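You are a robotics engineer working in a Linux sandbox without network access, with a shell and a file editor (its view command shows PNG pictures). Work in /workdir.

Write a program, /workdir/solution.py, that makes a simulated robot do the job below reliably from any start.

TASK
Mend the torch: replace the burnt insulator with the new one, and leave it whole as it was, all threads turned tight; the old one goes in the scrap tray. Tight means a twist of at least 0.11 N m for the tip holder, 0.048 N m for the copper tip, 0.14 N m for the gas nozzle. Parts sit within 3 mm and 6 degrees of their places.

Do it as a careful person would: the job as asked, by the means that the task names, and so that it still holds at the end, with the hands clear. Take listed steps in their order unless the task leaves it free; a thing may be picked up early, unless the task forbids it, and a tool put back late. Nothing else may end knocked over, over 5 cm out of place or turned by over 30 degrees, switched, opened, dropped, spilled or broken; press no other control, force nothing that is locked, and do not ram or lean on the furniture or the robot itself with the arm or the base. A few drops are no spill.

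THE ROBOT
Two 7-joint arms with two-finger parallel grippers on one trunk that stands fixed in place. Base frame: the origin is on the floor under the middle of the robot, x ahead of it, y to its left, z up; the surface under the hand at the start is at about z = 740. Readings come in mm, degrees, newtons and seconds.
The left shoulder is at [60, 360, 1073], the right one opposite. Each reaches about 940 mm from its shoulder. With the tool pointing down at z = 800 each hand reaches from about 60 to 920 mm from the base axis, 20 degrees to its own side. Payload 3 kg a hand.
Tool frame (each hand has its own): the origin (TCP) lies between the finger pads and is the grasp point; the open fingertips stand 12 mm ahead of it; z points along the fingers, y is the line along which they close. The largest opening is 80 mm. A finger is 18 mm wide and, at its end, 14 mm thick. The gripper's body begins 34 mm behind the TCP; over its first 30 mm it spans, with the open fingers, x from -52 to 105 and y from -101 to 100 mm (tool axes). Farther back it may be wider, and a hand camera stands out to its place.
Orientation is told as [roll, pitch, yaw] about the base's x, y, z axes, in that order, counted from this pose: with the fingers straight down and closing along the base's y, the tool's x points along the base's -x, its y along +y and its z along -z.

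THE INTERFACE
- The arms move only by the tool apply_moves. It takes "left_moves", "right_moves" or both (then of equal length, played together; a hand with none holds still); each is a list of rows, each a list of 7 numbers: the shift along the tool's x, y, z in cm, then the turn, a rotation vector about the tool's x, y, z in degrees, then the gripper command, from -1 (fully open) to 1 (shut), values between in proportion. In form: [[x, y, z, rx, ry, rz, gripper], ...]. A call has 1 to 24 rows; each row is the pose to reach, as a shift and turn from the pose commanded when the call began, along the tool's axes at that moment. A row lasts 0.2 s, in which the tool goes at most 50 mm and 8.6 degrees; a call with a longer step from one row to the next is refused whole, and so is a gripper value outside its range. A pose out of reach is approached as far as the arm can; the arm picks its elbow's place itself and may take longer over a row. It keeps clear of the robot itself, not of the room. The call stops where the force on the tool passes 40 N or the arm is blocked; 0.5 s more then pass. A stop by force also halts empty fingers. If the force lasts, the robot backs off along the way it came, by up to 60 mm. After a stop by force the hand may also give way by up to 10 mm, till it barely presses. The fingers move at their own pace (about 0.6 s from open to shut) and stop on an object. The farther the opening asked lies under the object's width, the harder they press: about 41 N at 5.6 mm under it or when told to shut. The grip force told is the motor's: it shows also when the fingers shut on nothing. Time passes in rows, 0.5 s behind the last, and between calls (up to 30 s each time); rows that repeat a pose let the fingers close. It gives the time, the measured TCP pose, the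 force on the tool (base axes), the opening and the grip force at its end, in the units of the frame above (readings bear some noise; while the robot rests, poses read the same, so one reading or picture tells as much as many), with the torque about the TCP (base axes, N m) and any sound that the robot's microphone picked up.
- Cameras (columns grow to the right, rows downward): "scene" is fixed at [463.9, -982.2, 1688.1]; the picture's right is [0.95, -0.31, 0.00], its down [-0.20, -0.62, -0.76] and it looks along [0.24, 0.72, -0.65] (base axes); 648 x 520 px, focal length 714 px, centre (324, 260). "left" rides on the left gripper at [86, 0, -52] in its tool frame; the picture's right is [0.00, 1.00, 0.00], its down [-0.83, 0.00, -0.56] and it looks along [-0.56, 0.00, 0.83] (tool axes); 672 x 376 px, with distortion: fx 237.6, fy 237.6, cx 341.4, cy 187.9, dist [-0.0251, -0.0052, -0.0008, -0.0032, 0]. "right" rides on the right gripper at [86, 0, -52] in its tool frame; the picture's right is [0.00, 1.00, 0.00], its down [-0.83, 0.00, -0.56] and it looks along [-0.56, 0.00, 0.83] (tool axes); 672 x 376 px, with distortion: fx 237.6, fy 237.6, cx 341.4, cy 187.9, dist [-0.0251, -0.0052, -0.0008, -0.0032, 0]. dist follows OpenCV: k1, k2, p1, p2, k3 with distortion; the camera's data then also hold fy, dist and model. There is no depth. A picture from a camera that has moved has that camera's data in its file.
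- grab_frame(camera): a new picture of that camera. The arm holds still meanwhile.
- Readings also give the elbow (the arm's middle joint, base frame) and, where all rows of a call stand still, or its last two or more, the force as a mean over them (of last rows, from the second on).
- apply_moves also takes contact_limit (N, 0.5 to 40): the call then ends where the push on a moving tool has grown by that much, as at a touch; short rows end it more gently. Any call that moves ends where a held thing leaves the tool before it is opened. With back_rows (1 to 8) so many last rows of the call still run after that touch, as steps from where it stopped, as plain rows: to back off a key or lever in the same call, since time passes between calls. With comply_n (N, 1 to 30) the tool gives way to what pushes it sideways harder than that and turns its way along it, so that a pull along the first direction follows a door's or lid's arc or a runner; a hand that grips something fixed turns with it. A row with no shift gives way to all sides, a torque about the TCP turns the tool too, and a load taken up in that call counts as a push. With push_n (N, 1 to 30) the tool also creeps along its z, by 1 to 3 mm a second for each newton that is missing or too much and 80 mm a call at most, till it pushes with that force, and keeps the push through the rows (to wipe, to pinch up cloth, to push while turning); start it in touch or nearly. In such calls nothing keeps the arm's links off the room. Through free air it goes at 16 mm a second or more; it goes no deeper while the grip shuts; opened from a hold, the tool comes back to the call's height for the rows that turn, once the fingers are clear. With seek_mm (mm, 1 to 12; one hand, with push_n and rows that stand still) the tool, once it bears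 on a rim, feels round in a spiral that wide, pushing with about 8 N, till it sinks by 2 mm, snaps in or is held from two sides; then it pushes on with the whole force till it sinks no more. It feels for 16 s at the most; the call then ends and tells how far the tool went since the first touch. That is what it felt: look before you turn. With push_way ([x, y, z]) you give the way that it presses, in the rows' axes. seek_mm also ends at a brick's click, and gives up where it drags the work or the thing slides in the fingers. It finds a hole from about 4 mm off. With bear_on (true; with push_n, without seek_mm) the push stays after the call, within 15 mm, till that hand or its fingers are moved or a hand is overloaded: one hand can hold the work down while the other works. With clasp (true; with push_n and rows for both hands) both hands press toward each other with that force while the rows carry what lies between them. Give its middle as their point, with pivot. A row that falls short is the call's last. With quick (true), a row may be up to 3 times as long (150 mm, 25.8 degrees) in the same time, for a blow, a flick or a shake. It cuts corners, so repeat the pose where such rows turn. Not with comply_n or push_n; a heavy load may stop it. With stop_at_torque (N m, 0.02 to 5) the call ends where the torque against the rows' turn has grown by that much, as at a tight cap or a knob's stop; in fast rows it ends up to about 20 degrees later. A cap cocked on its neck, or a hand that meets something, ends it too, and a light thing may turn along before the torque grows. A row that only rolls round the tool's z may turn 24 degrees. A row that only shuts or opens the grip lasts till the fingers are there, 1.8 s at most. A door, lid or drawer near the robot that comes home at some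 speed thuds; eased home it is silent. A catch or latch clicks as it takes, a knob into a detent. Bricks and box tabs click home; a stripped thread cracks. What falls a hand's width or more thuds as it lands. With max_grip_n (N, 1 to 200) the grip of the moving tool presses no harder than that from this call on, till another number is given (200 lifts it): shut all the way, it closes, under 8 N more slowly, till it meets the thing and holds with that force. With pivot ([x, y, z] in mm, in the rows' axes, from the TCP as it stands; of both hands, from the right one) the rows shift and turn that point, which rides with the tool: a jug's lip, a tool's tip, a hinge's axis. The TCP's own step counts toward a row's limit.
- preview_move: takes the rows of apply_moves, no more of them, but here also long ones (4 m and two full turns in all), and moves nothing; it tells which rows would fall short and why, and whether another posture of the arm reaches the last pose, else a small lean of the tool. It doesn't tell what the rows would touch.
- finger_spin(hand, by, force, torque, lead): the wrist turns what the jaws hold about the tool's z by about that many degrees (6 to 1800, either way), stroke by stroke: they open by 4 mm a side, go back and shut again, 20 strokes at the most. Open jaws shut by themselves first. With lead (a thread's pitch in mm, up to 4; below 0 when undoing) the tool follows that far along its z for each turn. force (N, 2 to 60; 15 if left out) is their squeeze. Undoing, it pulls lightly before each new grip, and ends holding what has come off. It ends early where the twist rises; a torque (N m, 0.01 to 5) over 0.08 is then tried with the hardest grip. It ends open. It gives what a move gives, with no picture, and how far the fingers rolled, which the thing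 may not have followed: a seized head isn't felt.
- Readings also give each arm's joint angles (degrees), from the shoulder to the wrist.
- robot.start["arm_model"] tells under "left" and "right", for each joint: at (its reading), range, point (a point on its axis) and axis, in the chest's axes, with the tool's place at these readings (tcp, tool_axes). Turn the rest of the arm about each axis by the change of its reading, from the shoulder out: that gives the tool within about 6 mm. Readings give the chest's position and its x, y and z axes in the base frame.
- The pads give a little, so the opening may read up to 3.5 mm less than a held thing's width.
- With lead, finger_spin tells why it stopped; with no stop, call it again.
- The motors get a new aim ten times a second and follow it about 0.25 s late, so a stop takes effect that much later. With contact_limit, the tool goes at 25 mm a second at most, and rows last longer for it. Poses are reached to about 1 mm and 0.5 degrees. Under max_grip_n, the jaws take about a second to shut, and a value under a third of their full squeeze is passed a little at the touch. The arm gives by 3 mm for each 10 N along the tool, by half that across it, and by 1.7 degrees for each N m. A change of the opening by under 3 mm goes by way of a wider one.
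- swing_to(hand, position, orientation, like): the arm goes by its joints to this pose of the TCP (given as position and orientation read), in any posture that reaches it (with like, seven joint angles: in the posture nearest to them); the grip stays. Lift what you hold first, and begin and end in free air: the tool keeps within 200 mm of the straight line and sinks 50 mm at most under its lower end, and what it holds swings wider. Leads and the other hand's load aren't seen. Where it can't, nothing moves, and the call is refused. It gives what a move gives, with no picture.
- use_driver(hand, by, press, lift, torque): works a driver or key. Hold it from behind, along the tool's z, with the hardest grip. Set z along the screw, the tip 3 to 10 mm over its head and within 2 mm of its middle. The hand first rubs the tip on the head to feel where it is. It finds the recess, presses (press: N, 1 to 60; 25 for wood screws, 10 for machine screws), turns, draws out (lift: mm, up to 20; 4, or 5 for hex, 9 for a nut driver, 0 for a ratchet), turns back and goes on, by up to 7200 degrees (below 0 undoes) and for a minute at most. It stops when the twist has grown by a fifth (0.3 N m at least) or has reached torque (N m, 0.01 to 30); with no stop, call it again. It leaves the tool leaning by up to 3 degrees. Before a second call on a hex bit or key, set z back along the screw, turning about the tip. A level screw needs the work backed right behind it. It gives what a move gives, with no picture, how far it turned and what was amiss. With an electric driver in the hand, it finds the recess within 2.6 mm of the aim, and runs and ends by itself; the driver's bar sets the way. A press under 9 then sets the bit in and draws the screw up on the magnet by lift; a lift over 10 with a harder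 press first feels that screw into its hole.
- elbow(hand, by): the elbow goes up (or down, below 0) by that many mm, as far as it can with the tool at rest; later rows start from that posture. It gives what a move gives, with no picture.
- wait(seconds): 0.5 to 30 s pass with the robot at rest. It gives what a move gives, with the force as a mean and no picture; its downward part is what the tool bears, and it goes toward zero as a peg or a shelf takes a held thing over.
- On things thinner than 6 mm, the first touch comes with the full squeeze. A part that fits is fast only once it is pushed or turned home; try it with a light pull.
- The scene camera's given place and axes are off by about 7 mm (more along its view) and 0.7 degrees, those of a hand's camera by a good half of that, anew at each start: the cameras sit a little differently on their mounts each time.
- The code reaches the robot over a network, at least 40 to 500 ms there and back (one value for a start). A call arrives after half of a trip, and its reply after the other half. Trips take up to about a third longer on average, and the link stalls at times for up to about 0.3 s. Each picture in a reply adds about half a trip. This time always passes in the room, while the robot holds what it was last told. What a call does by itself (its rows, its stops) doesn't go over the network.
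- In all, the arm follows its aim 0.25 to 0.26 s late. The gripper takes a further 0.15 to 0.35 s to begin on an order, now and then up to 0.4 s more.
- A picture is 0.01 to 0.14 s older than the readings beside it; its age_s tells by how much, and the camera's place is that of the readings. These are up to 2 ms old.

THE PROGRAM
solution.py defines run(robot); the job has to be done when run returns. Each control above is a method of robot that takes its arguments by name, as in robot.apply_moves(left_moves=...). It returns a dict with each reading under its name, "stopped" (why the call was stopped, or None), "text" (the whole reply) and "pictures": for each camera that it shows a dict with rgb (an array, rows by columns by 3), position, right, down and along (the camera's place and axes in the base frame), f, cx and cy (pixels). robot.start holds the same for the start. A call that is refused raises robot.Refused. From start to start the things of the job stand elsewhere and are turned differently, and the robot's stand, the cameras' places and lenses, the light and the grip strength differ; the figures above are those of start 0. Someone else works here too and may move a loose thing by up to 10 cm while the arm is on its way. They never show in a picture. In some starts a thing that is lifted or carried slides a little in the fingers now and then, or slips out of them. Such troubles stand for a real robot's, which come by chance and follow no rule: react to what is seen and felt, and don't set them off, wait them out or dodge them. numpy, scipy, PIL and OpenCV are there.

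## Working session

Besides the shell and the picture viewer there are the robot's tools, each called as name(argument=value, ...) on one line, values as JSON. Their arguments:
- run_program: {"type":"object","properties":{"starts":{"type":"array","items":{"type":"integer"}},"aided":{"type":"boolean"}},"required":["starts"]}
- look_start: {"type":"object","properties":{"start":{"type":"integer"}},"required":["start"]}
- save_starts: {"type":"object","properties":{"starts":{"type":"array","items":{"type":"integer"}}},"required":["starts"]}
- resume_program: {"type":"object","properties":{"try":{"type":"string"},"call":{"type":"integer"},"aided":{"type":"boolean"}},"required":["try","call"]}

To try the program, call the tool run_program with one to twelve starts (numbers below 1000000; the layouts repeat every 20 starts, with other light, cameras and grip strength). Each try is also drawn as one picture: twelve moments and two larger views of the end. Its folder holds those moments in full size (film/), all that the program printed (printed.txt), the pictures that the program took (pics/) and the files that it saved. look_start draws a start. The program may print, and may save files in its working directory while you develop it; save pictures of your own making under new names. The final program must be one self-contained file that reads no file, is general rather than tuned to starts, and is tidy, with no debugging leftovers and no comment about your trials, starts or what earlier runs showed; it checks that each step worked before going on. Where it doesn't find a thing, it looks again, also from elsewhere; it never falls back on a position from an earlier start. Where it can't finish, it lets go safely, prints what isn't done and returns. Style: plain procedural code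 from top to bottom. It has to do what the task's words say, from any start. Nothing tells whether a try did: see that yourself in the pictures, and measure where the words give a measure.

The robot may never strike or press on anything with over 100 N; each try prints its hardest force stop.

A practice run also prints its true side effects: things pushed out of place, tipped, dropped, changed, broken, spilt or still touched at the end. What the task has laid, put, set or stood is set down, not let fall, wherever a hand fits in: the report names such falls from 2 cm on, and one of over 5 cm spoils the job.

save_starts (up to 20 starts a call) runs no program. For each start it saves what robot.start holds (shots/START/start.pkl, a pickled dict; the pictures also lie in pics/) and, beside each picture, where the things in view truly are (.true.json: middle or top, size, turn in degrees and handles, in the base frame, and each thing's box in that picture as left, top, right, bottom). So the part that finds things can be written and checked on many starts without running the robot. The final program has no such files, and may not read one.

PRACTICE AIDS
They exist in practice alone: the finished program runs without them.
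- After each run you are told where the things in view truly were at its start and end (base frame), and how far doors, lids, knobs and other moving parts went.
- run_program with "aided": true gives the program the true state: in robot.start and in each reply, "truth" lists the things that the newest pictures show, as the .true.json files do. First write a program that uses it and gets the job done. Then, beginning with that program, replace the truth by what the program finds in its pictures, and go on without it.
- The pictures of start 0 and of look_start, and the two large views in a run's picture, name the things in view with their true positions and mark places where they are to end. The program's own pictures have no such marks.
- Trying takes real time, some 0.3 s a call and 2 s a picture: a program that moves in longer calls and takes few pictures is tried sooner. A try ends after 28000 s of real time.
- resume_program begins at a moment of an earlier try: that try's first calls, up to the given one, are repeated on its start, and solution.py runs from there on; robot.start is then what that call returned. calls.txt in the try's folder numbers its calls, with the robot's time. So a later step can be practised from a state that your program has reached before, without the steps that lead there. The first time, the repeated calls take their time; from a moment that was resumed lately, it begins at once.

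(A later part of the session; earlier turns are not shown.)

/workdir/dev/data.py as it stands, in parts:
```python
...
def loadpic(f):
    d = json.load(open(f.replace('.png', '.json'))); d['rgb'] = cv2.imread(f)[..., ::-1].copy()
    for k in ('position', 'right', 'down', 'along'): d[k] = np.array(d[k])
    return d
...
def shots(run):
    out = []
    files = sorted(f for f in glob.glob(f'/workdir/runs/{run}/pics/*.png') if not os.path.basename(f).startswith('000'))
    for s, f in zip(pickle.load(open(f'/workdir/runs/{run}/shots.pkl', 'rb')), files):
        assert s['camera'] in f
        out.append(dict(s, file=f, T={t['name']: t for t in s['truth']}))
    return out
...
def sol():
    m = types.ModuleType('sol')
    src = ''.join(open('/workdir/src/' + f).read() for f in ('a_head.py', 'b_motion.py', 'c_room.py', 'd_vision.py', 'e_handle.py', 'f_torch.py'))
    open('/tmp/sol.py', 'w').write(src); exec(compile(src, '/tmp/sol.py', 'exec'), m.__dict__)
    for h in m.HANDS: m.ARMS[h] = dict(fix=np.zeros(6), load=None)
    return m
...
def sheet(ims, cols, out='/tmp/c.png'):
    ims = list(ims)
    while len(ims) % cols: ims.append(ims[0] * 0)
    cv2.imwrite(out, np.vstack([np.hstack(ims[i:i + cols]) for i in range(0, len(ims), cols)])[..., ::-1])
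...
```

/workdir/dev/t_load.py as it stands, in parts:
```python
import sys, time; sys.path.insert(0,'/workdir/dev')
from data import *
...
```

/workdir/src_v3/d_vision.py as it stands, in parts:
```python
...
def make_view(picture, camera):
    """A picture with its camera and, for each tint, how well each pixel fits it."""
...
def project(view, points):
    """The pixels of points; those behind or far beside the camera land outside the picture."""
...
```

View /tmp/ends.png

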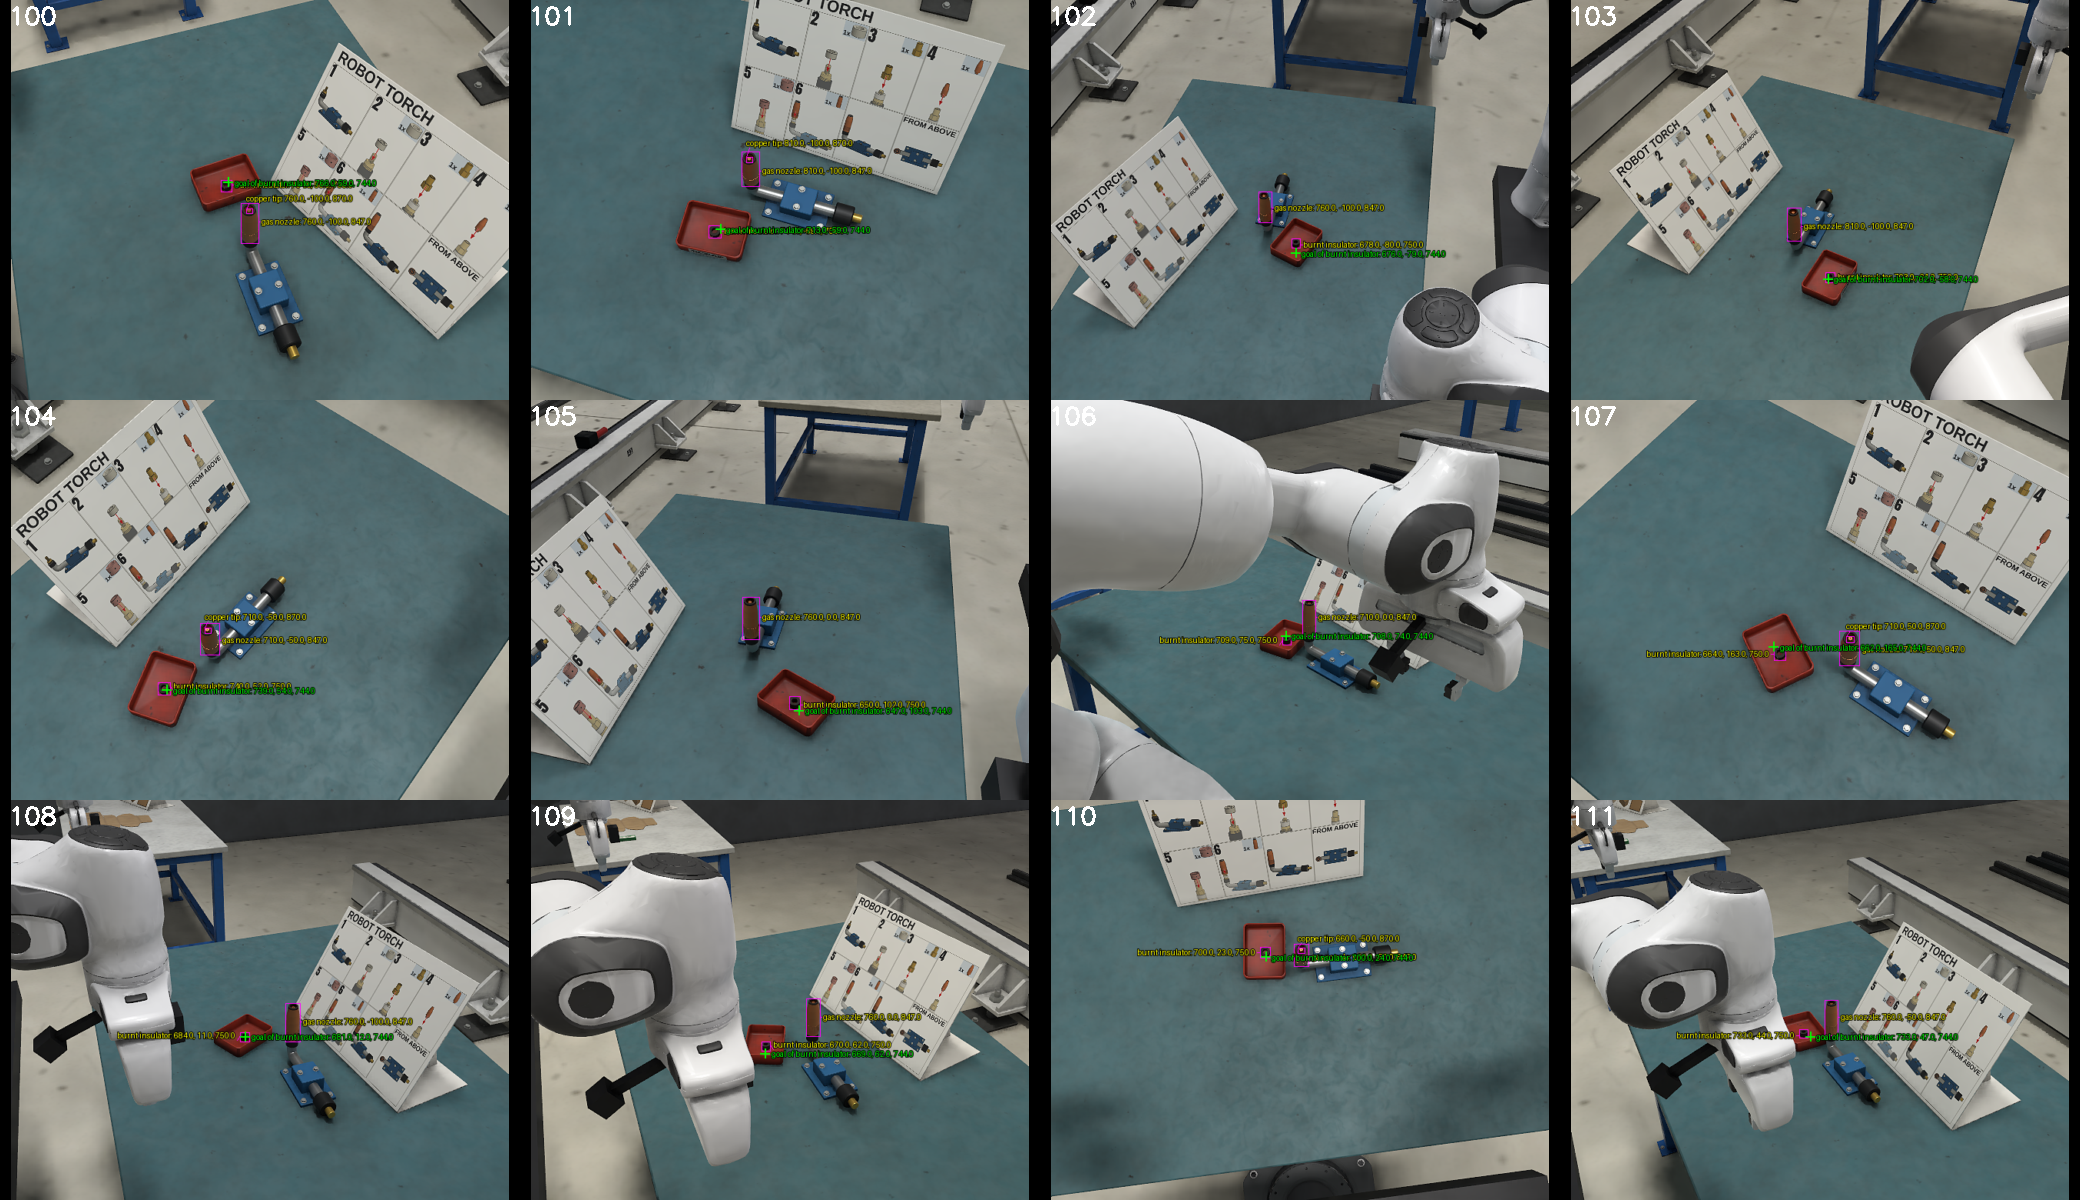

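run_program(starts=[112,113,114,115,116,117,118,119,120,121,122,123])

```text
start 112: the program ran to its end; ended at 607 s after 302 calls; force stops 0; side effects: none; picture: runs/036_start112/film.png
truly, at the start (base frame, mm): new insulator middle [576.0, 103.0, 746.0], turned -116.0 degrees; copper tip middle [610.0, 50.0, 870.0], turned -90.0 degrees; gas nozzle middle [610.0, 50.0, 847.0], turned -90.0 degrees; scrap top [452.0, 167.0, 744.0], turned 99.0 degrees; scrap tray middle [452.0, 167.0, 755.0], turned 99.0 degrees
truly, at the end (base frame, mm): new insulator middle [610.0, 49.0, 824.0], turned 59.0 degrees; gas diffuser middle [610.0, 50.0, 849.0], turned -96.0 degrees; tip holder middle [610.0, 50.0, 844.0], turned 68.0 degrees; gas nozzle middle [610.0, 50.0, 847.0], turned -90.0 degrees; burnt insulator middle [450.0, 169.0, 750.0], turned -77.0 degrees; scrap top [452.0, 167.0, 744.0], turned 99.0 degrees
The torch is mended.

start 113: the program ran to its end; ended at 601 s after 293 calls; force stops 0; side effects: none; picture: runs/036_start113/film.png
truly, at the start (base frame, mm): new insulator middle [737.0, -1.0, 746.0], turned -120.0 degrees; gas nozzle middle [710.0, -100.0, 847.0], turned -90.0 degrees; scrap top [553.0, -159.0, 744.0], turned -72.0 degrees; scrap tray middle [553.0, -159.0, 755.0], turned -72.0 degrees
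truly, at the end (base frame, mm): new insulator middle [710.0, -100.0, 824.0], turned -127.0 degrees; copper tip middle [710.0, -100.0, 870.0], turned 70.0 degrees; gas nozzle middle [710.0, -100.0, 847.0], turned -80.0 degrees; burnt insulator middle [556.0, -159.0, 750.0], turned -99.0 degrees; scrap top [553.0, -159.0, 744.0], turned -72.0 degrees
The torch is mended.

start 114: the program ran to its end; ended at 557 s after 277 calls; force stops 0; side effects: none; picture: runs/036_start114/film.png
truly, at the start (base frame, mm): new insulator middle [523.0, 176.0, 746.0], turned -168.0 degrees; copper tip middle [660.0, 50.0, 870.0], turned -90.0 degrees; gas nozzle middle [660.0, 50.0, 847.0], turned -90.0 degrees; scrap top [630.0, 232.0, 744.0], turned -86.0 degrees; scrap tray middle [630.0, 232.0, 755.0], turned -86.0 degrees; leaflet middle [897.0, -28.0, 873.0], turned -76.0 degrees
truly, at the end (base frame, mm): gas diffuser middle [660.0, 50.0, 849.0], turned -98.0 degrees; copper tip middle [660.0, 50.0, 870.0], turned -105.0 degrees; gas nozzle middle [660.0, 50.0, 847.0], turned -95.0 degrees; burnt insulator middle [633.0, 232.0, 750.0], turned -81.0 degrees; scrap top [630.0, 232.0, 744.0], turned -86.0 degrees
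The torch is mended.

start 115: the program ran to its end; ended at 656 s after 294 calls; force stops 0; side effects: none; picture: runs/036_start115/film.png
truly, at the start (base frame, mm): new insulator middle [648.0, -36.0, 746.0], turned 90.0 degrees; gas nozzle middle [760.0, -100.0, 847.0], turned -90.0 degrees; scrap top [842.0, -73.0, 744.0], turned -123.0 degrees
truly, at the end (base frame, mm): new insulator middle [760.0, -99.0, 824.0], turned 80.0 degrees; copper tip middle [760.0, -100.0, 870.0], turned 73.0 degrees; gas nozzle middle [760.0, -100.0, 847.0], turned -83.0 degrees; burnt insulator middle [840.0, -76.0, 750.0], turned -114.0 degrees; scrap top [842.0, -73.0, 744.0], turned -123.0 degrees
The torch is mended.

start 116: the program ran to its end; ended at 738 s after 320 calls; force stops 0; side effects: none; picture: runs/036_start116/film.png
truly, at the start (base frame, mm): new insulator middle [597.0, -99.0, 746.0], turned -41.0 degrees; copper tip middle [710.0, -100.0, 870.0], turned -90.0 degrees; gas nozzle middle [710.0, -100.0, 847.0], turned -90.0 degrees; scrap top [775.0, -5.0, 744.0], turned -122.0 degrees
truly, at the end (base frame, mm): new insulator middle [709.0, -100.0, 824.0], turned -104.0 degrees; copper tip middle [710.0, -100.0, 870.0], turned 73.0 degrees; gas nozzle middle [710.0, -100.0, 847.0], turned -83.0 degrees; burnt insulator middle [775.0, -6.0, 750.0], turned -107.0 degrees; scrap top [775.0, -5.0, 744.0], turned -122.0 degrees
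Trouble: the new insulator slipped from the fingers
Trouble: the new insulator slipped from the fingers
The torch is mended.

start 117: the program ran to its end; ended at 646 s after 284 calls; force stops 0; side effects: none; picture: runs/036_start117/film.png
truly, at the start (base frame, mm): new insulator middle [501.0, -104.0, 746.0], turned -55.0 degrees; copper tip middle [660.0, -100.0, 870.0], turned -90.0 degrees; gas nozzle middle [660.0, -100.0, 847.0], turned -90.0 degrees; scrap top [588.0, -1.0, 744.0], turned -115.0 degrees; scrap tray middle [588.0, -1.0, 755.0], turned -115.0 degrees
truly, at the end (base frame, mm): new insulator middle [660.0, -100.0, 824.0], turned -62.0 degrees; copper tip middle [660.0, -100.0, 870.0], turned 69.0 degrees; gas nozzle middle [660.0, -100.0, 847.0], turned -82.0 degrees; burnt insulator middle [588.0, -3.0, 750.0], turned -135.0 degrees; scrap top [588.0, -1.0, 744.0], turned -115.0 degrees
The torch is mended.

start 118: the program ran to its end; ended at 652 s after 324 calls; force stops 0; side effects: none; picture: runs/036_start118/film.png
truly, at the start (base frame, mm): new insulator middle [642.0, 90.0, 746.0], turned 48.0 degrees; gas nozzle middle [660.0, 50.0, 847.0], turned -90.0 degrees; scrap top [468.0, -44.0, 744.0], turned -56.0 degrees; leaflet middle [821.0, 126.0, 873.0], turned -87.0 degrees; scrap tray middle [468.0, -44.0, 755.0], turned -56.0 degrees
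truly, at the end (base frame, mm): new insulator middle [660.0, 49.0, 824.0], turned -133.0 degrees; gas diffuser middle [660.0, 50.0, 849.0], turned -96.0 degrees; tip holder middle [660.0, 50.0, 844.0], turned -103.0 degrees; gas nozzle middle [660.0, 50.0, 847.0], turned 82.0 degrees; burnt insulator middle [469.0, -44.0, 750.0], turned -52.0 degrees; scrap top [468.0, -44.0, 744.0], turned -56.0 degrees
The torch is mended.

start 119: the program ran to its end; ended at 714 s after 314 calls; force stops 0; side effects: none; picture: runs/036_start119/film.png
truly, at the start (base frame, mm): new insulator middle [664.0, 97.0, 746.0], turned -13.0 degrees; gas nozzle middle [710.0, 50.0, 847.0], turned -90.0 degrees; scrap top [574.0, 57.0, 744.0], turned 106.0 degrees; scrap tray middle [574.0, 57.0, 755.0], turned 106.0 degrees; leaflet middle [948.0, -18.0, 873.0], turned -96.0 degrees
truly, at the end (base frame, mm): new insulator middle [710.0, 49.0, 824.0], turned 153.0 degrees; gas diffuser middle [710.0, 50.0, 849.0], turned -102.0 degrees; tip holder middle [710.0, 50.0, 844.0], turned -107.0 degrees; copper tip middle [710.0, 50.0, 870.0], turned -107.0 degrees; gas nozzle middle [710.0, 50.0, 847.0], turned -97.0 degrees; burnt insulator middle [576.0, 57.0, 750.0], turned -71.0 degrees; scrap top [574.0, 57.0, 744.0], turned 106.0 degrees
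The torch is mended.

start 120: the program ran to its end; ended at 653 s after 310 calls; force stops 0; side effects: none; picture: runs/036_start120/film.png
truly, at the start (base frame, mm): new insulator middle [674.0, -246.0, 746.0], turned 96.0 degrees; gas nozzle middle [760.0, -100.0, 847.0], turned -90.0 degrees; scrap top [766.0, 59.0, 744.0], turned -178.0 degrees; scrap tray middle [766.0, 59.0, 755.0], turned -178.0 degrees
truly, at the end (base frame, mm): new insulator middle [760.0, -99.0, 824.0], turned 126.0 degrees; copper tip middle [760.0, -100.0, 870.0], turned 85.0 degrees; gas nozzle middle [760.0, -100.0, 847.0], turned -79.0 degrees; burnt insulator middle [766.0, 54.0, 750.0], turned -45.0 degrees; scrap top [766.0, 59.0, 744.0], turned -178.0 degrees
Trouble: the holder does not go down to its seat
The torch is mended.

start 121: the program ran to its end; ended at 620 s after 314 calls; force stops 0; side effects: none; picture: runs/036_start121/film.png
truly, at the start (base frame, mm): new insulator middle [841.0, 0.0, 746.0], turned 108.0 degrees; gas nozzle middle [810.0, -100.0, 847.0], turned -90.0 degrees; scrap top [713.0, -59.0, 744.0], turned -86.0 degrees
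truly, at the end (base frame, mm): new insulator middle [809.0, -100.0, 824.0], turned -85.0 degrees; copper tip middle [810.0, -100.0, 870.0], turned 74.0 degrees; gas nozzle middle [810.0, -100.0, 847.0], turned -81.0 degrees; burnt insulator middle [714.0, -57.0, 750.0], turned -79.0 degrees; scrap top [713.0, -59.0, 744.0], turned -86.0 degrees
The torch is mended.

start 122: the program ran to its end; ended at 602 s after 280 calls; force stops 0; side effects: none; picture: runs/036_start122/film.png
truly, at the start (base frame, mm): new insulator middle [535.0, -206.0, 746.0], turned 121.0 degrees; gas nozzle middle [760.0, -100.0, 847.0], turned -90.0 degrees; scrap top [676.0, -79.0, 744.0], turned 70.0 degrees
truly, at the end (base frame, mm): copper tip middle [760.0, -100.0, 870.0], turned 73.0 degrees; gas nozzle middle [760.0, -100.0, 847.0], turned -82.0 degrees; burnt insulator middle [679.0, -79.0, 750.0], turned -126.0 degrees; scrap top [676.0, -79.0, 744.0], turned 70.0 degrees
The torch is mended.

start 123: the program ran to its end; ended at 638 s after 309 calls; force stops 0; side effects: none; picture: runs/036_start123/film.png
truly, at the start (base frame, mm): new insulator middle [864.0, 39.0, 746.0], turned 17.0 degrees; copper tip middle [810.0, -100.0, 870.0], turned -90.0 degrees; gas nozzle middle [810.0, -100.0, 847.0], turned -90.0 degrees; scrap top [702.0, -58.0, 744.0], turned -94.0 degrees
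truly, at the end (base frame, mm): new insulator middle [810.0, -100.0, 824.0], turned 125.0 degrees; tip holder middle [810.0, -100.0, 844.0], turned 76.0 degrees; copper tip middle [810.0, -100.0, 870.0], turned 76.0 degrees; gas nozzle middle [810.0, -100.0, 847.0], turned -84.0 degrees; burnt insulator middle [703.0, -58.0, 750.0], turned -109.0 degrees; scrap top [702.0, -58.0, 744.0], turned -94.0 degrees
The torch is mended.
```

```bash
cd /workdir/runs; md5sum ../solution.py 036_start123/solution.py; python - <<'E'
import cv2,numpy as np
ims=[]
for k in range(112,124):
    im=cv2.imread(f'/workdir/runs/036_start{k}/film.png')[600:,60:580].copy()
    cv2.putText(im,str(k),(8,24),0,0.8,(255,255,255),2); ims.append(im)
cv2.imwrite('/tmp/ends2.png',np.vstack([np.hstack(ims[i:i+4]) for i in range(0,12,4)]))
E
for k in 116 120; do cat 036_start$k/printed.txt; ls 036_start$k/pics | grep png | tr '\n' ' '; echo; done; grep -l Trouble 035_*/printed.txt 036_*/printed.txt
```

```text
b35e300e17cdc1715fde65f0acef15b3  ../solution.py
b35e300e17cdc1715fde65f0acef15b3  036_start123/solution.py
Trouble: the new insulator slipped from the fingers
Trouble: the new insulator slipped from the fingers
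The torch is mended.
000_left.png 000_right.png 000_scene.png 003_left.png 005_right.png 009_left.png 011_left.png 014_left.png 016_left.png 020_right.png 023_right.png 025_right.png 028_right.png 069_right.png 075_right.png 088_right.png 094_right.png 133_right.png 139_right.png 148_right.png 155_right.png 159_right.png 161_right.png 171_right.png 175_right.png 177_right.png 190_right.png 193_right.png 196_right.png 211_right.png 213_right.png 293_right.png 295_right.png 314_right.png 316_right.png 
Trouble: the holder does not go down to its seat
The torch is mended.
000_left.png 000_right.png 000_scene.png 003_left.png 004_right.png 009_left.png 011_left.png 014_left.png 016_left.png 020_right.png 023_right.png 025_right.png 028_right.png 069_right.png 075_right.png 086_right.png 092_right.png 127_right.png 133_right.png 142_right.png 149_right.png 153_right.png 155_right.png 170_right.png 172_right.png 190_right.png 195_right.png 199_right.png 201_right.png 277_right.png 279_right.png 303_right.png 305_right.png 
036_start116/printed.txt
036_start120/printed.txt
```

View /tmp/ends2.png

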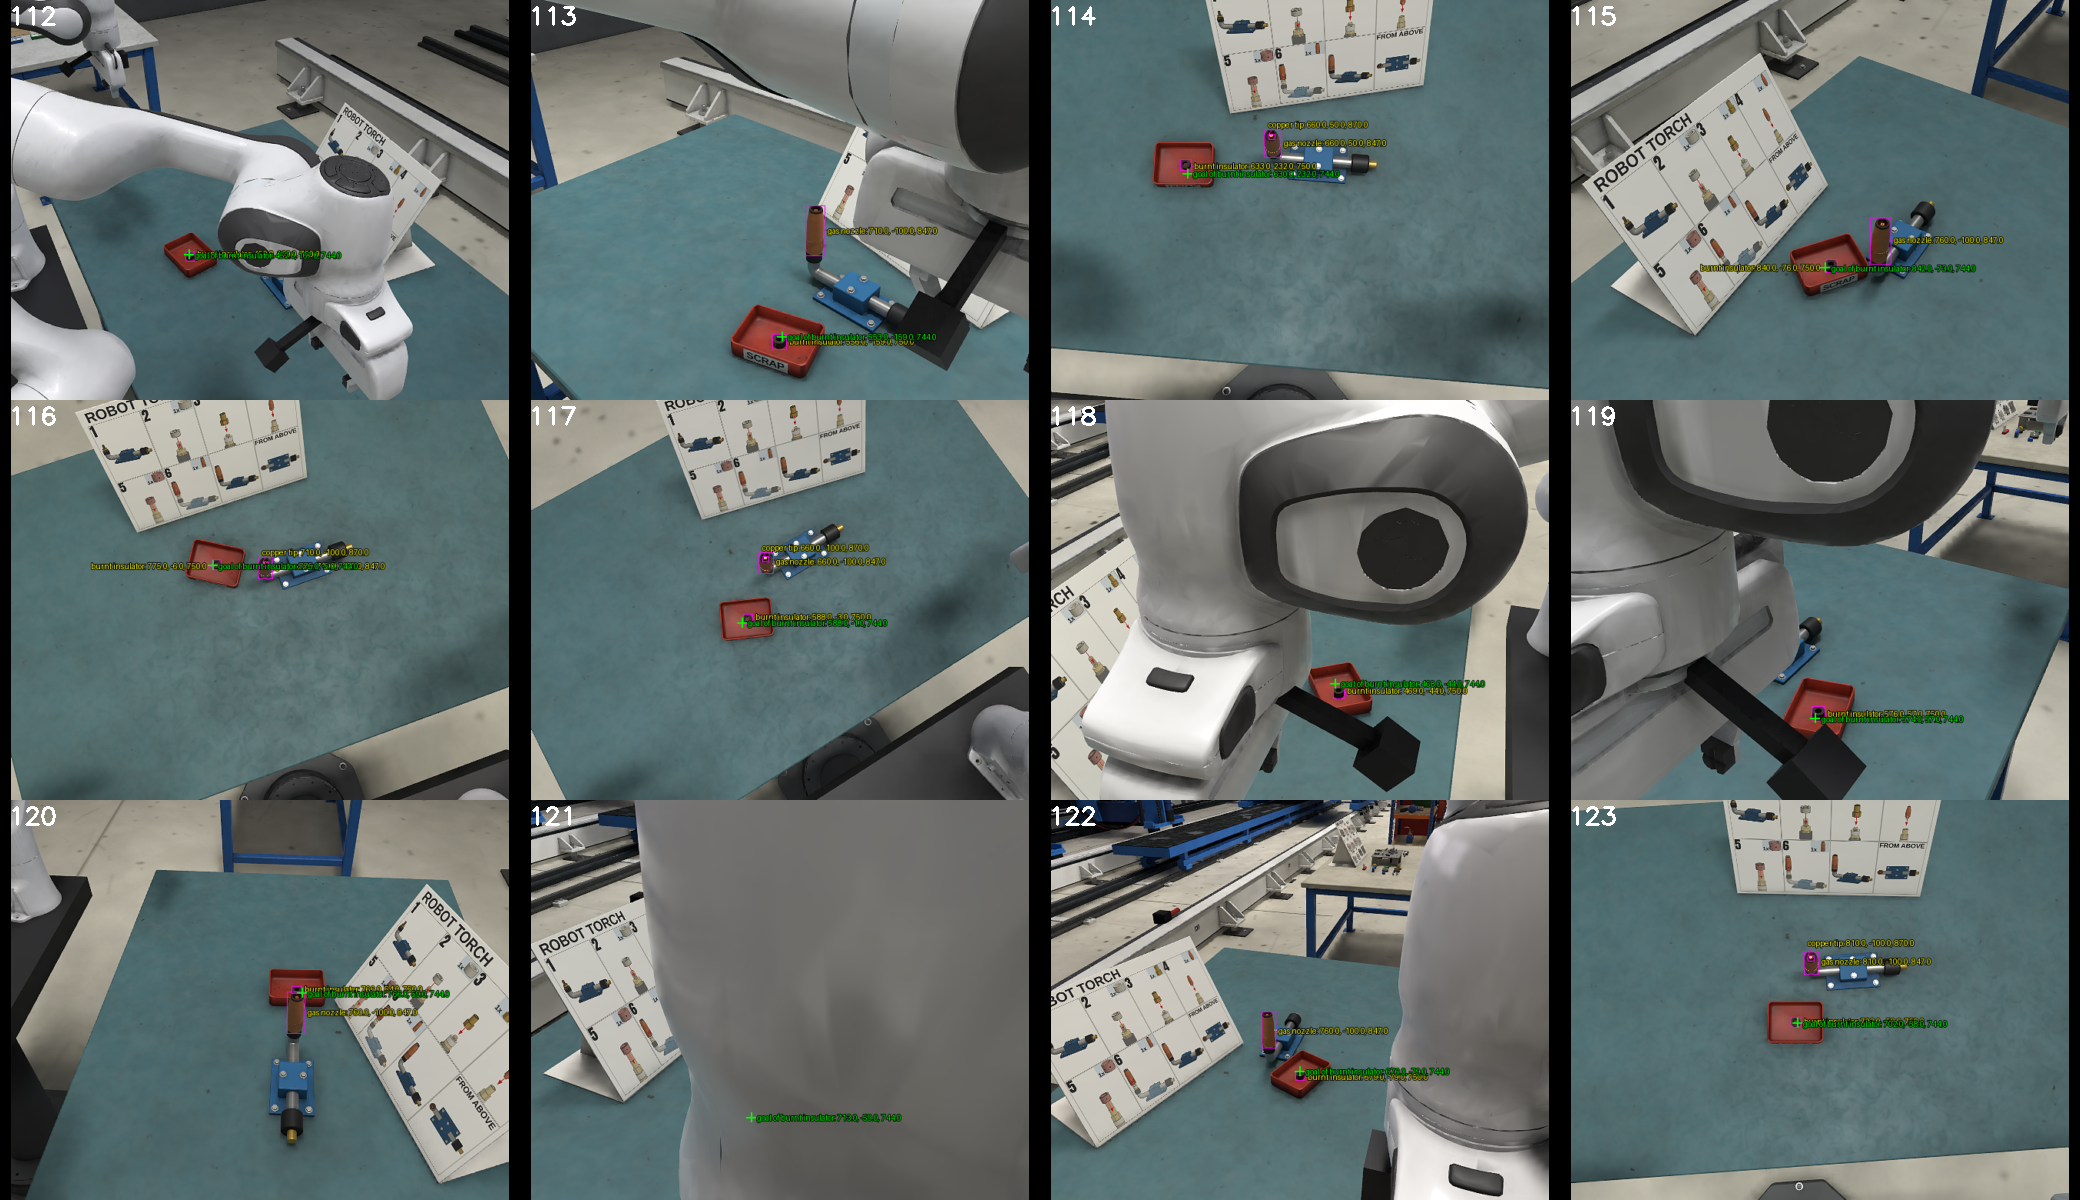

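View /workdir/runs/036_start116/film.png

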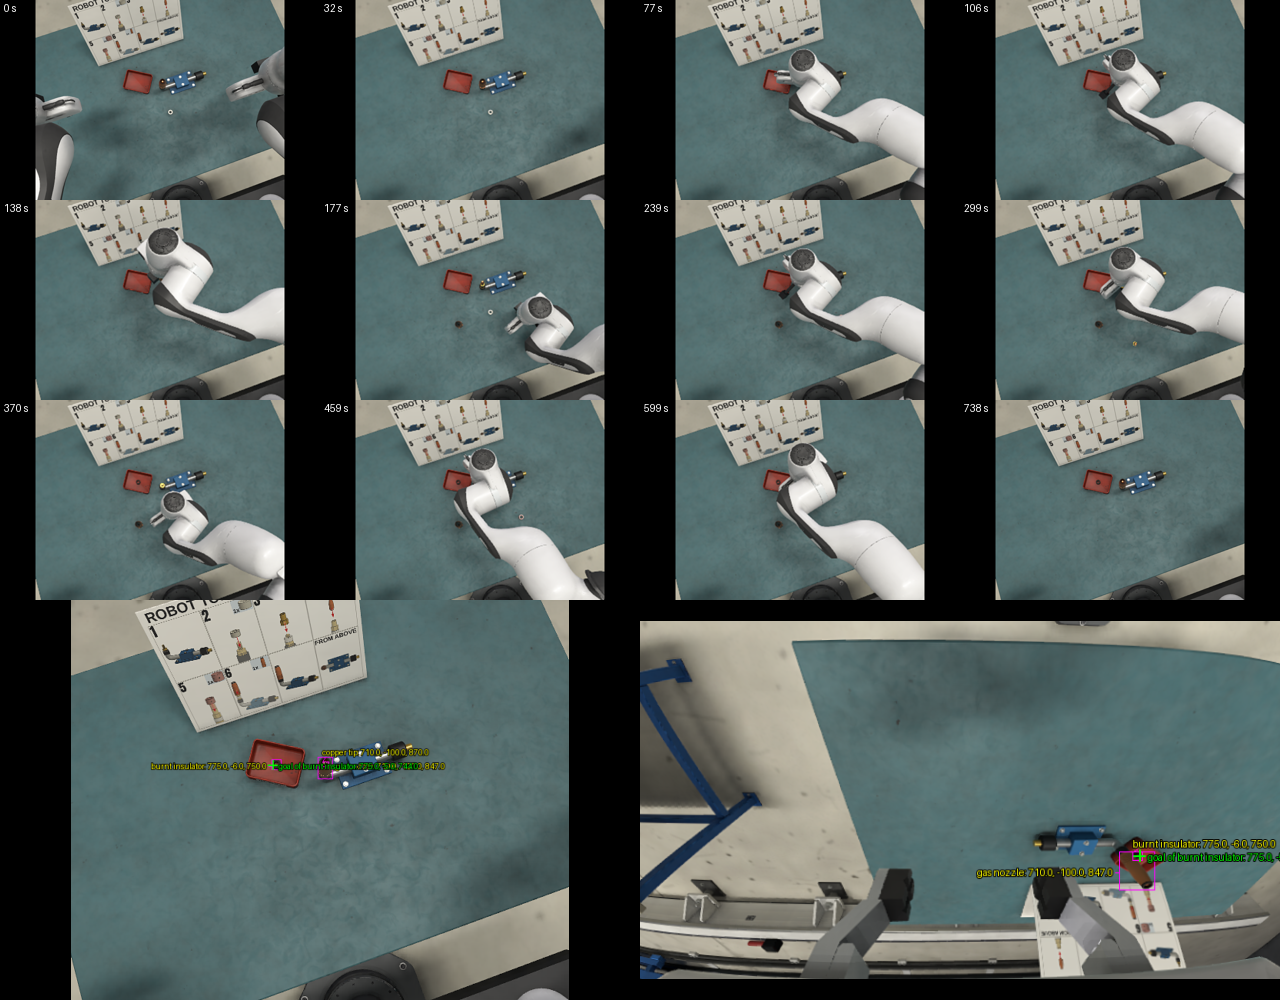

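```bash
cd /workdir/dev; cat > /tmp/chk.py <<'E'
import sys; sys.path.insert(0,'/workdir/dev')
from data import *
S=sol(); ims=[]
for run,ax in (('035_start102',(760,-100)),('035_start106',(710,0)),('036_start114',(660,50)),('036_start122',(760,-100)),('036_start116',(710,-100)),('036_start120',(760,-100))):
    fs=sorted(glob.glob(f'/workdir/runs/{run}/pics/*.png')); c=[]
    for f in fs[-6:]:
        v=S.make_view(loadpic(f),'x'); p=np.array([*ax,840.]); uv=S.project(v,p); d=np.linalg.norm(p-v['at'])
        if 40<uv[0]<632 and 40<uv[1]<336: c.append((f,v,uv,d))
    row=[]
    for f,v,uv,d in c[-4:]:
        k=300/(237*130/d); M=np.array([[k,0,150-uv[0]*k],[0,k,150-uv[1]*k]])
        im=np.clip(cv2.warpAffine(loadpic(f)['rgb'],M,(300,300),flags=cv2.INTER_CUBIC)*1.3,0,255).astype(np.uint8)
        cv2.putText(im,run[-3:]+' '+os.path.basename(f)[:3],(4,20),0,0.6,(255,255,0),2); row.append(im)
    ims+=row+[np.zeros((300,300,3),np.uint8)]*(4-len(row))
sheet(ims,8)
E
python /tmp/chk.py
```

```text
(no output)
```

View /tmp/c.png

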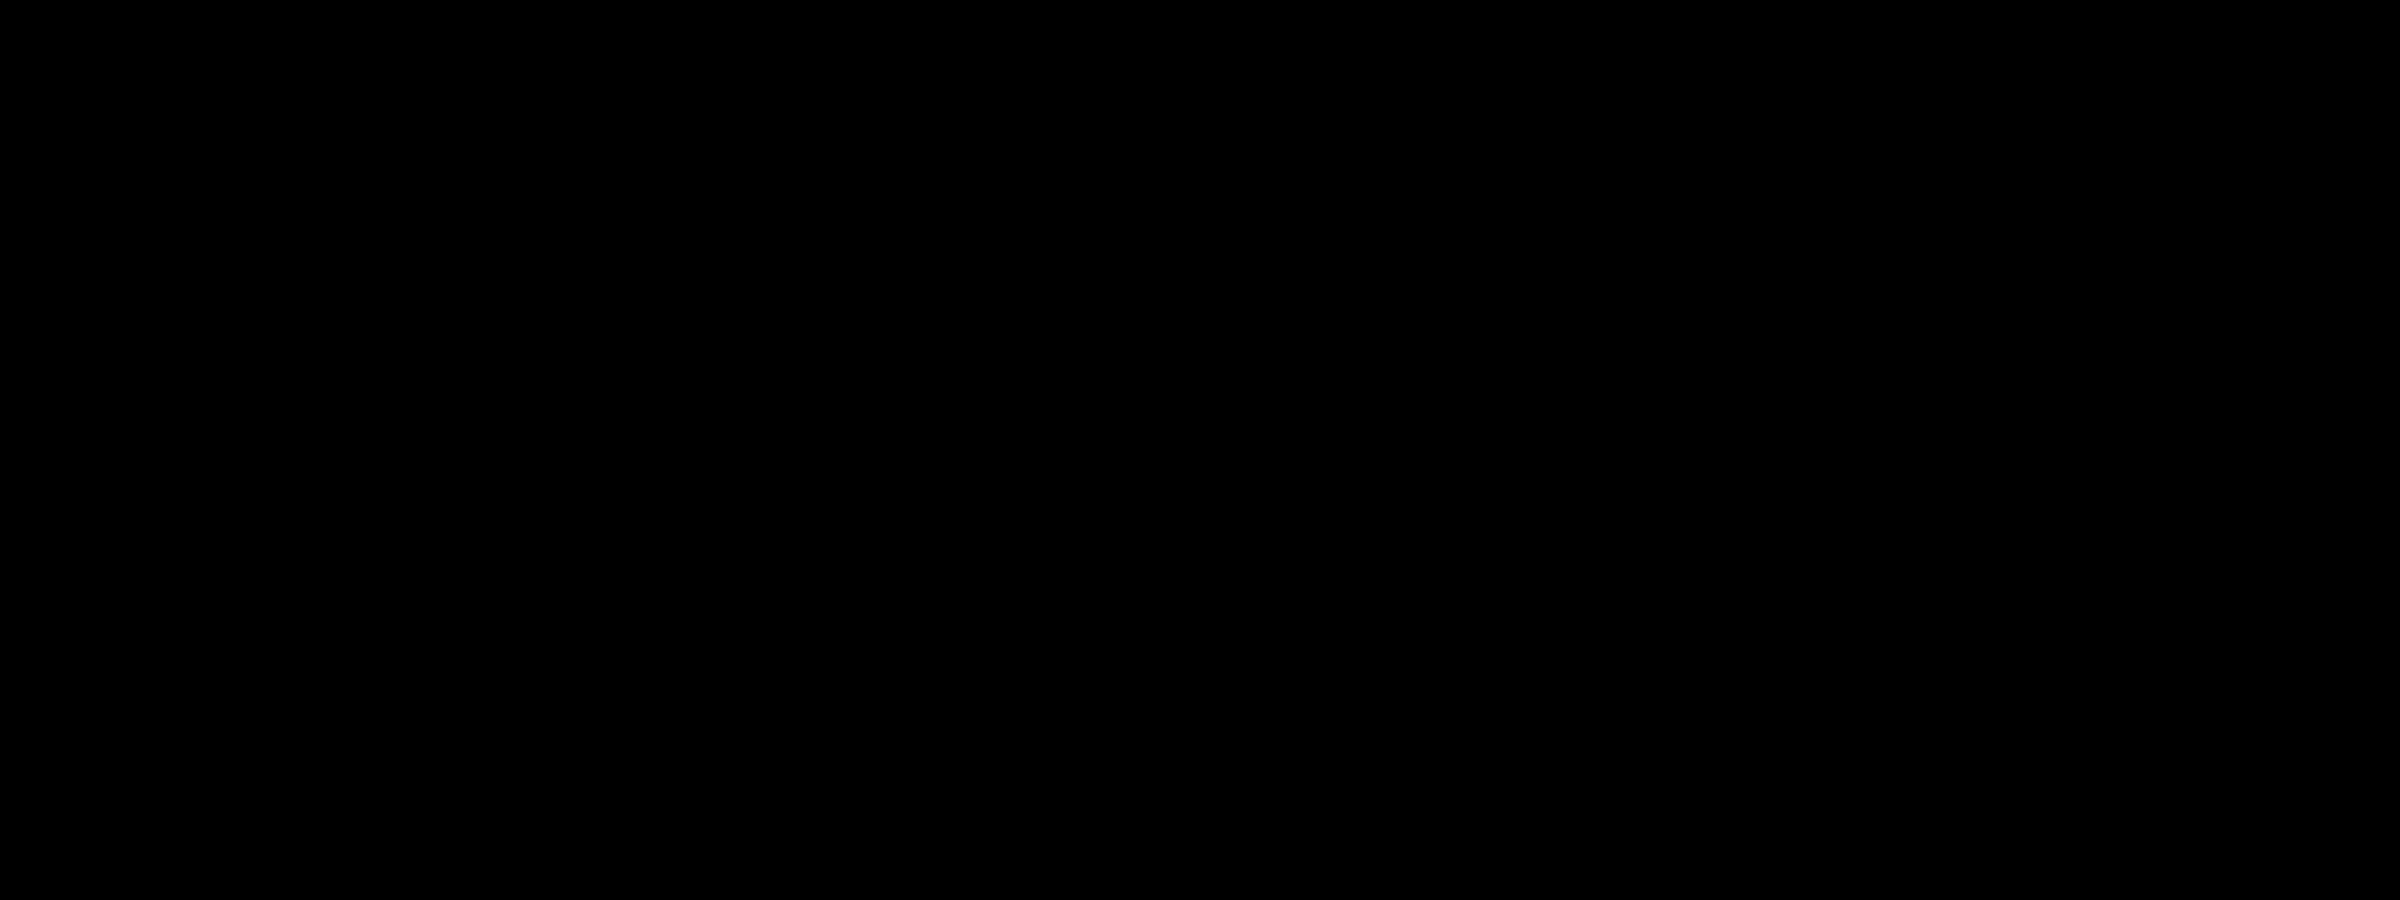

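```bash
cd /workdir/dev; cat > /tmp/chk.py <<'E'
import sys; sys.path.insert(0,'/workdir/dev')
from data import *
S=sol(); ims=[]
for run,ax in (('035_start102',(760,-100)),('035_start106',(710,0)),('036_start114',(660,50)),('036_start122',(760,-100))):
    fs=sorted(glob.glob(f'/workdir/runs/{run}/pics/*.png'))
    for f in fs[-4:]:
        pic=loadpic(f); v=S.make_view(pic,'x'); print(f[-26:],S.project(v,np.array([*ax,824.])).round())
        im=np.clip(pic['rgb']*1.3,0,255).astype(np.uint8); cv2.putText(im,run[-3:]+' '+os.path.basename(f)[:3],(4,370),0,0.7,(255,255,0),2); ims.append(cv2.resize(im,(504,282)))
sheet(ims,4)
E
python /tmp/chk.py; ls /workdir/runs/035_start106/film /workdir/runs/036_start114/film /workdir/runs/036_start122/film | tr '\n' ' '
```

```text
tart102/pics/286_right.png [149. 454.]
tart102/pics/288_right.png [608. 430.]
tart102/pics/305_right.png [  80. -121.]
tart102/pics/307_right.png [ 94. 335.]
tart106/pics/264_right.png [-64. 219.]
tart106/pics/266_right.png [307. 472.]
tart106/pics/289_right.png [-19.  -2.]
tart106/pics/291_right.png [215. 344.]
start114/pics/252_left.png [349. 465.]
start114/pics/254_left.png [719. 260.]
start114/pics/275_left.png [180. 319.]
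start114/pics/277_left.png [467. 331.]
tart122/pics/246_right.png [147. 454.]
tart122/pics/248_right.png [608. 428.]
tart122/pics/268_right.png [  81. -122.]
tart122/pics/270_right.png [ 94. 336.]
/workdir/runs/035_start106/film: 00_0s.png 01_32s.png 02_68s.png 03_95s.png 04_127s.png 05_162s.png 06_207s.png 07_264s.png 08_328s.png 09_403s.png 10_501s.png 11_590s.png  /workdir/runs/036_start114/film: 00_0s.png 01_31s.png 02_66s.png 03_96s.png 04_130s.png 05_163s.png 06_200s.png 07_254s.png 08_317s.png 09_392s.png 10_461s.png 11_557s.png  /workdir/runs/036_start122/film: 00_0s.png 01_28s.png 02_64s.png 03_88s.png 04_115s.png 05_153s.png 06_199s.png 07_252s.png 08_315s.png 09_393s.png 10_486s.png 11_602s.png 
```

View /tmp/c.png

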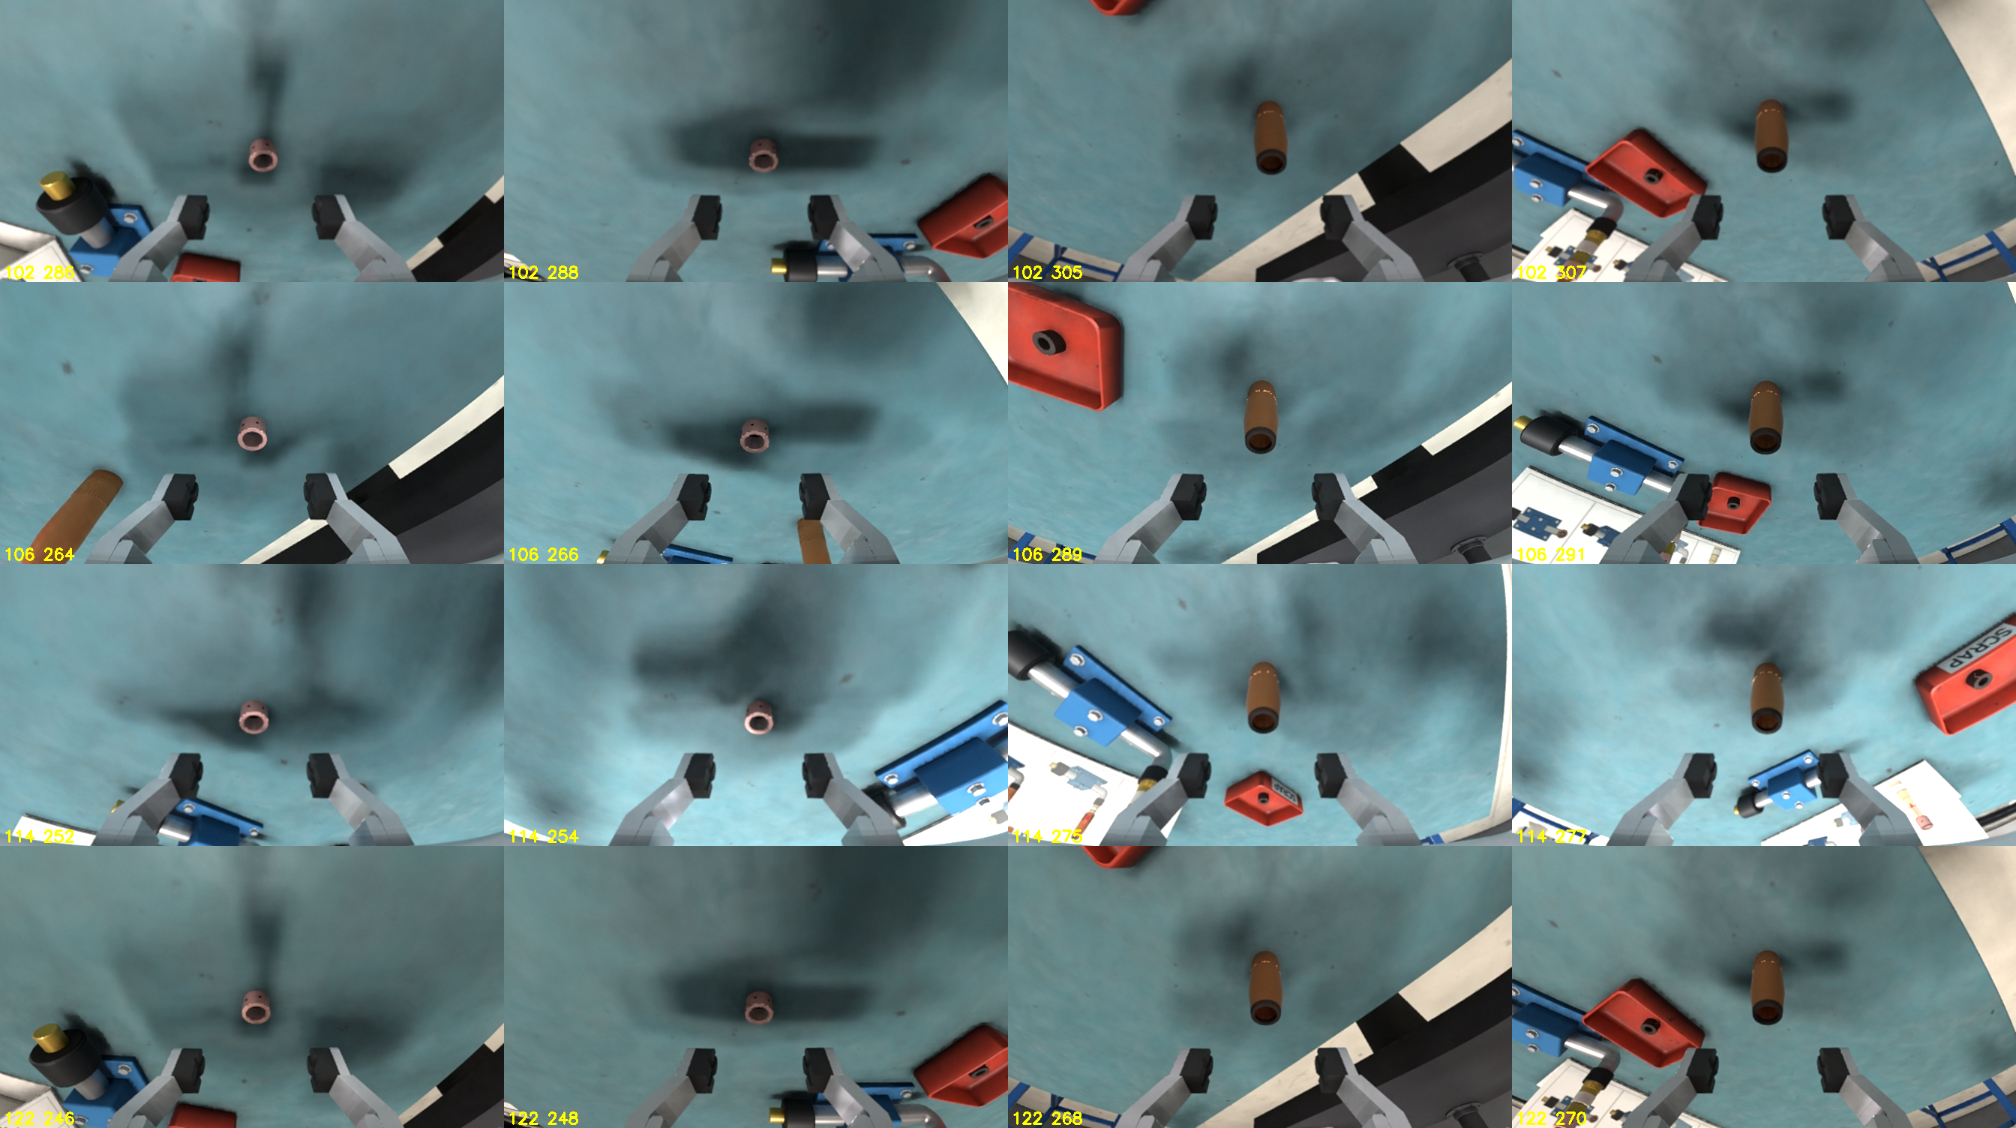

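```bash
cd /workdir && md5sum solution.py src/final_1.txt && wc -l solution.py && python3 -c "import ast;ast.parse(open('solution.py').read());print('parses')" && grep -nE "open\(|truth|pickle|imwrite|np\.save|np\.load" solution.py | head
```

```text
b35e300e17cdc1715fde65f0acef15b3  solution.py
b35e300e17cdc1715fde65f0acef15b3  src/final_1.txt
1384 solution.py
parses
```

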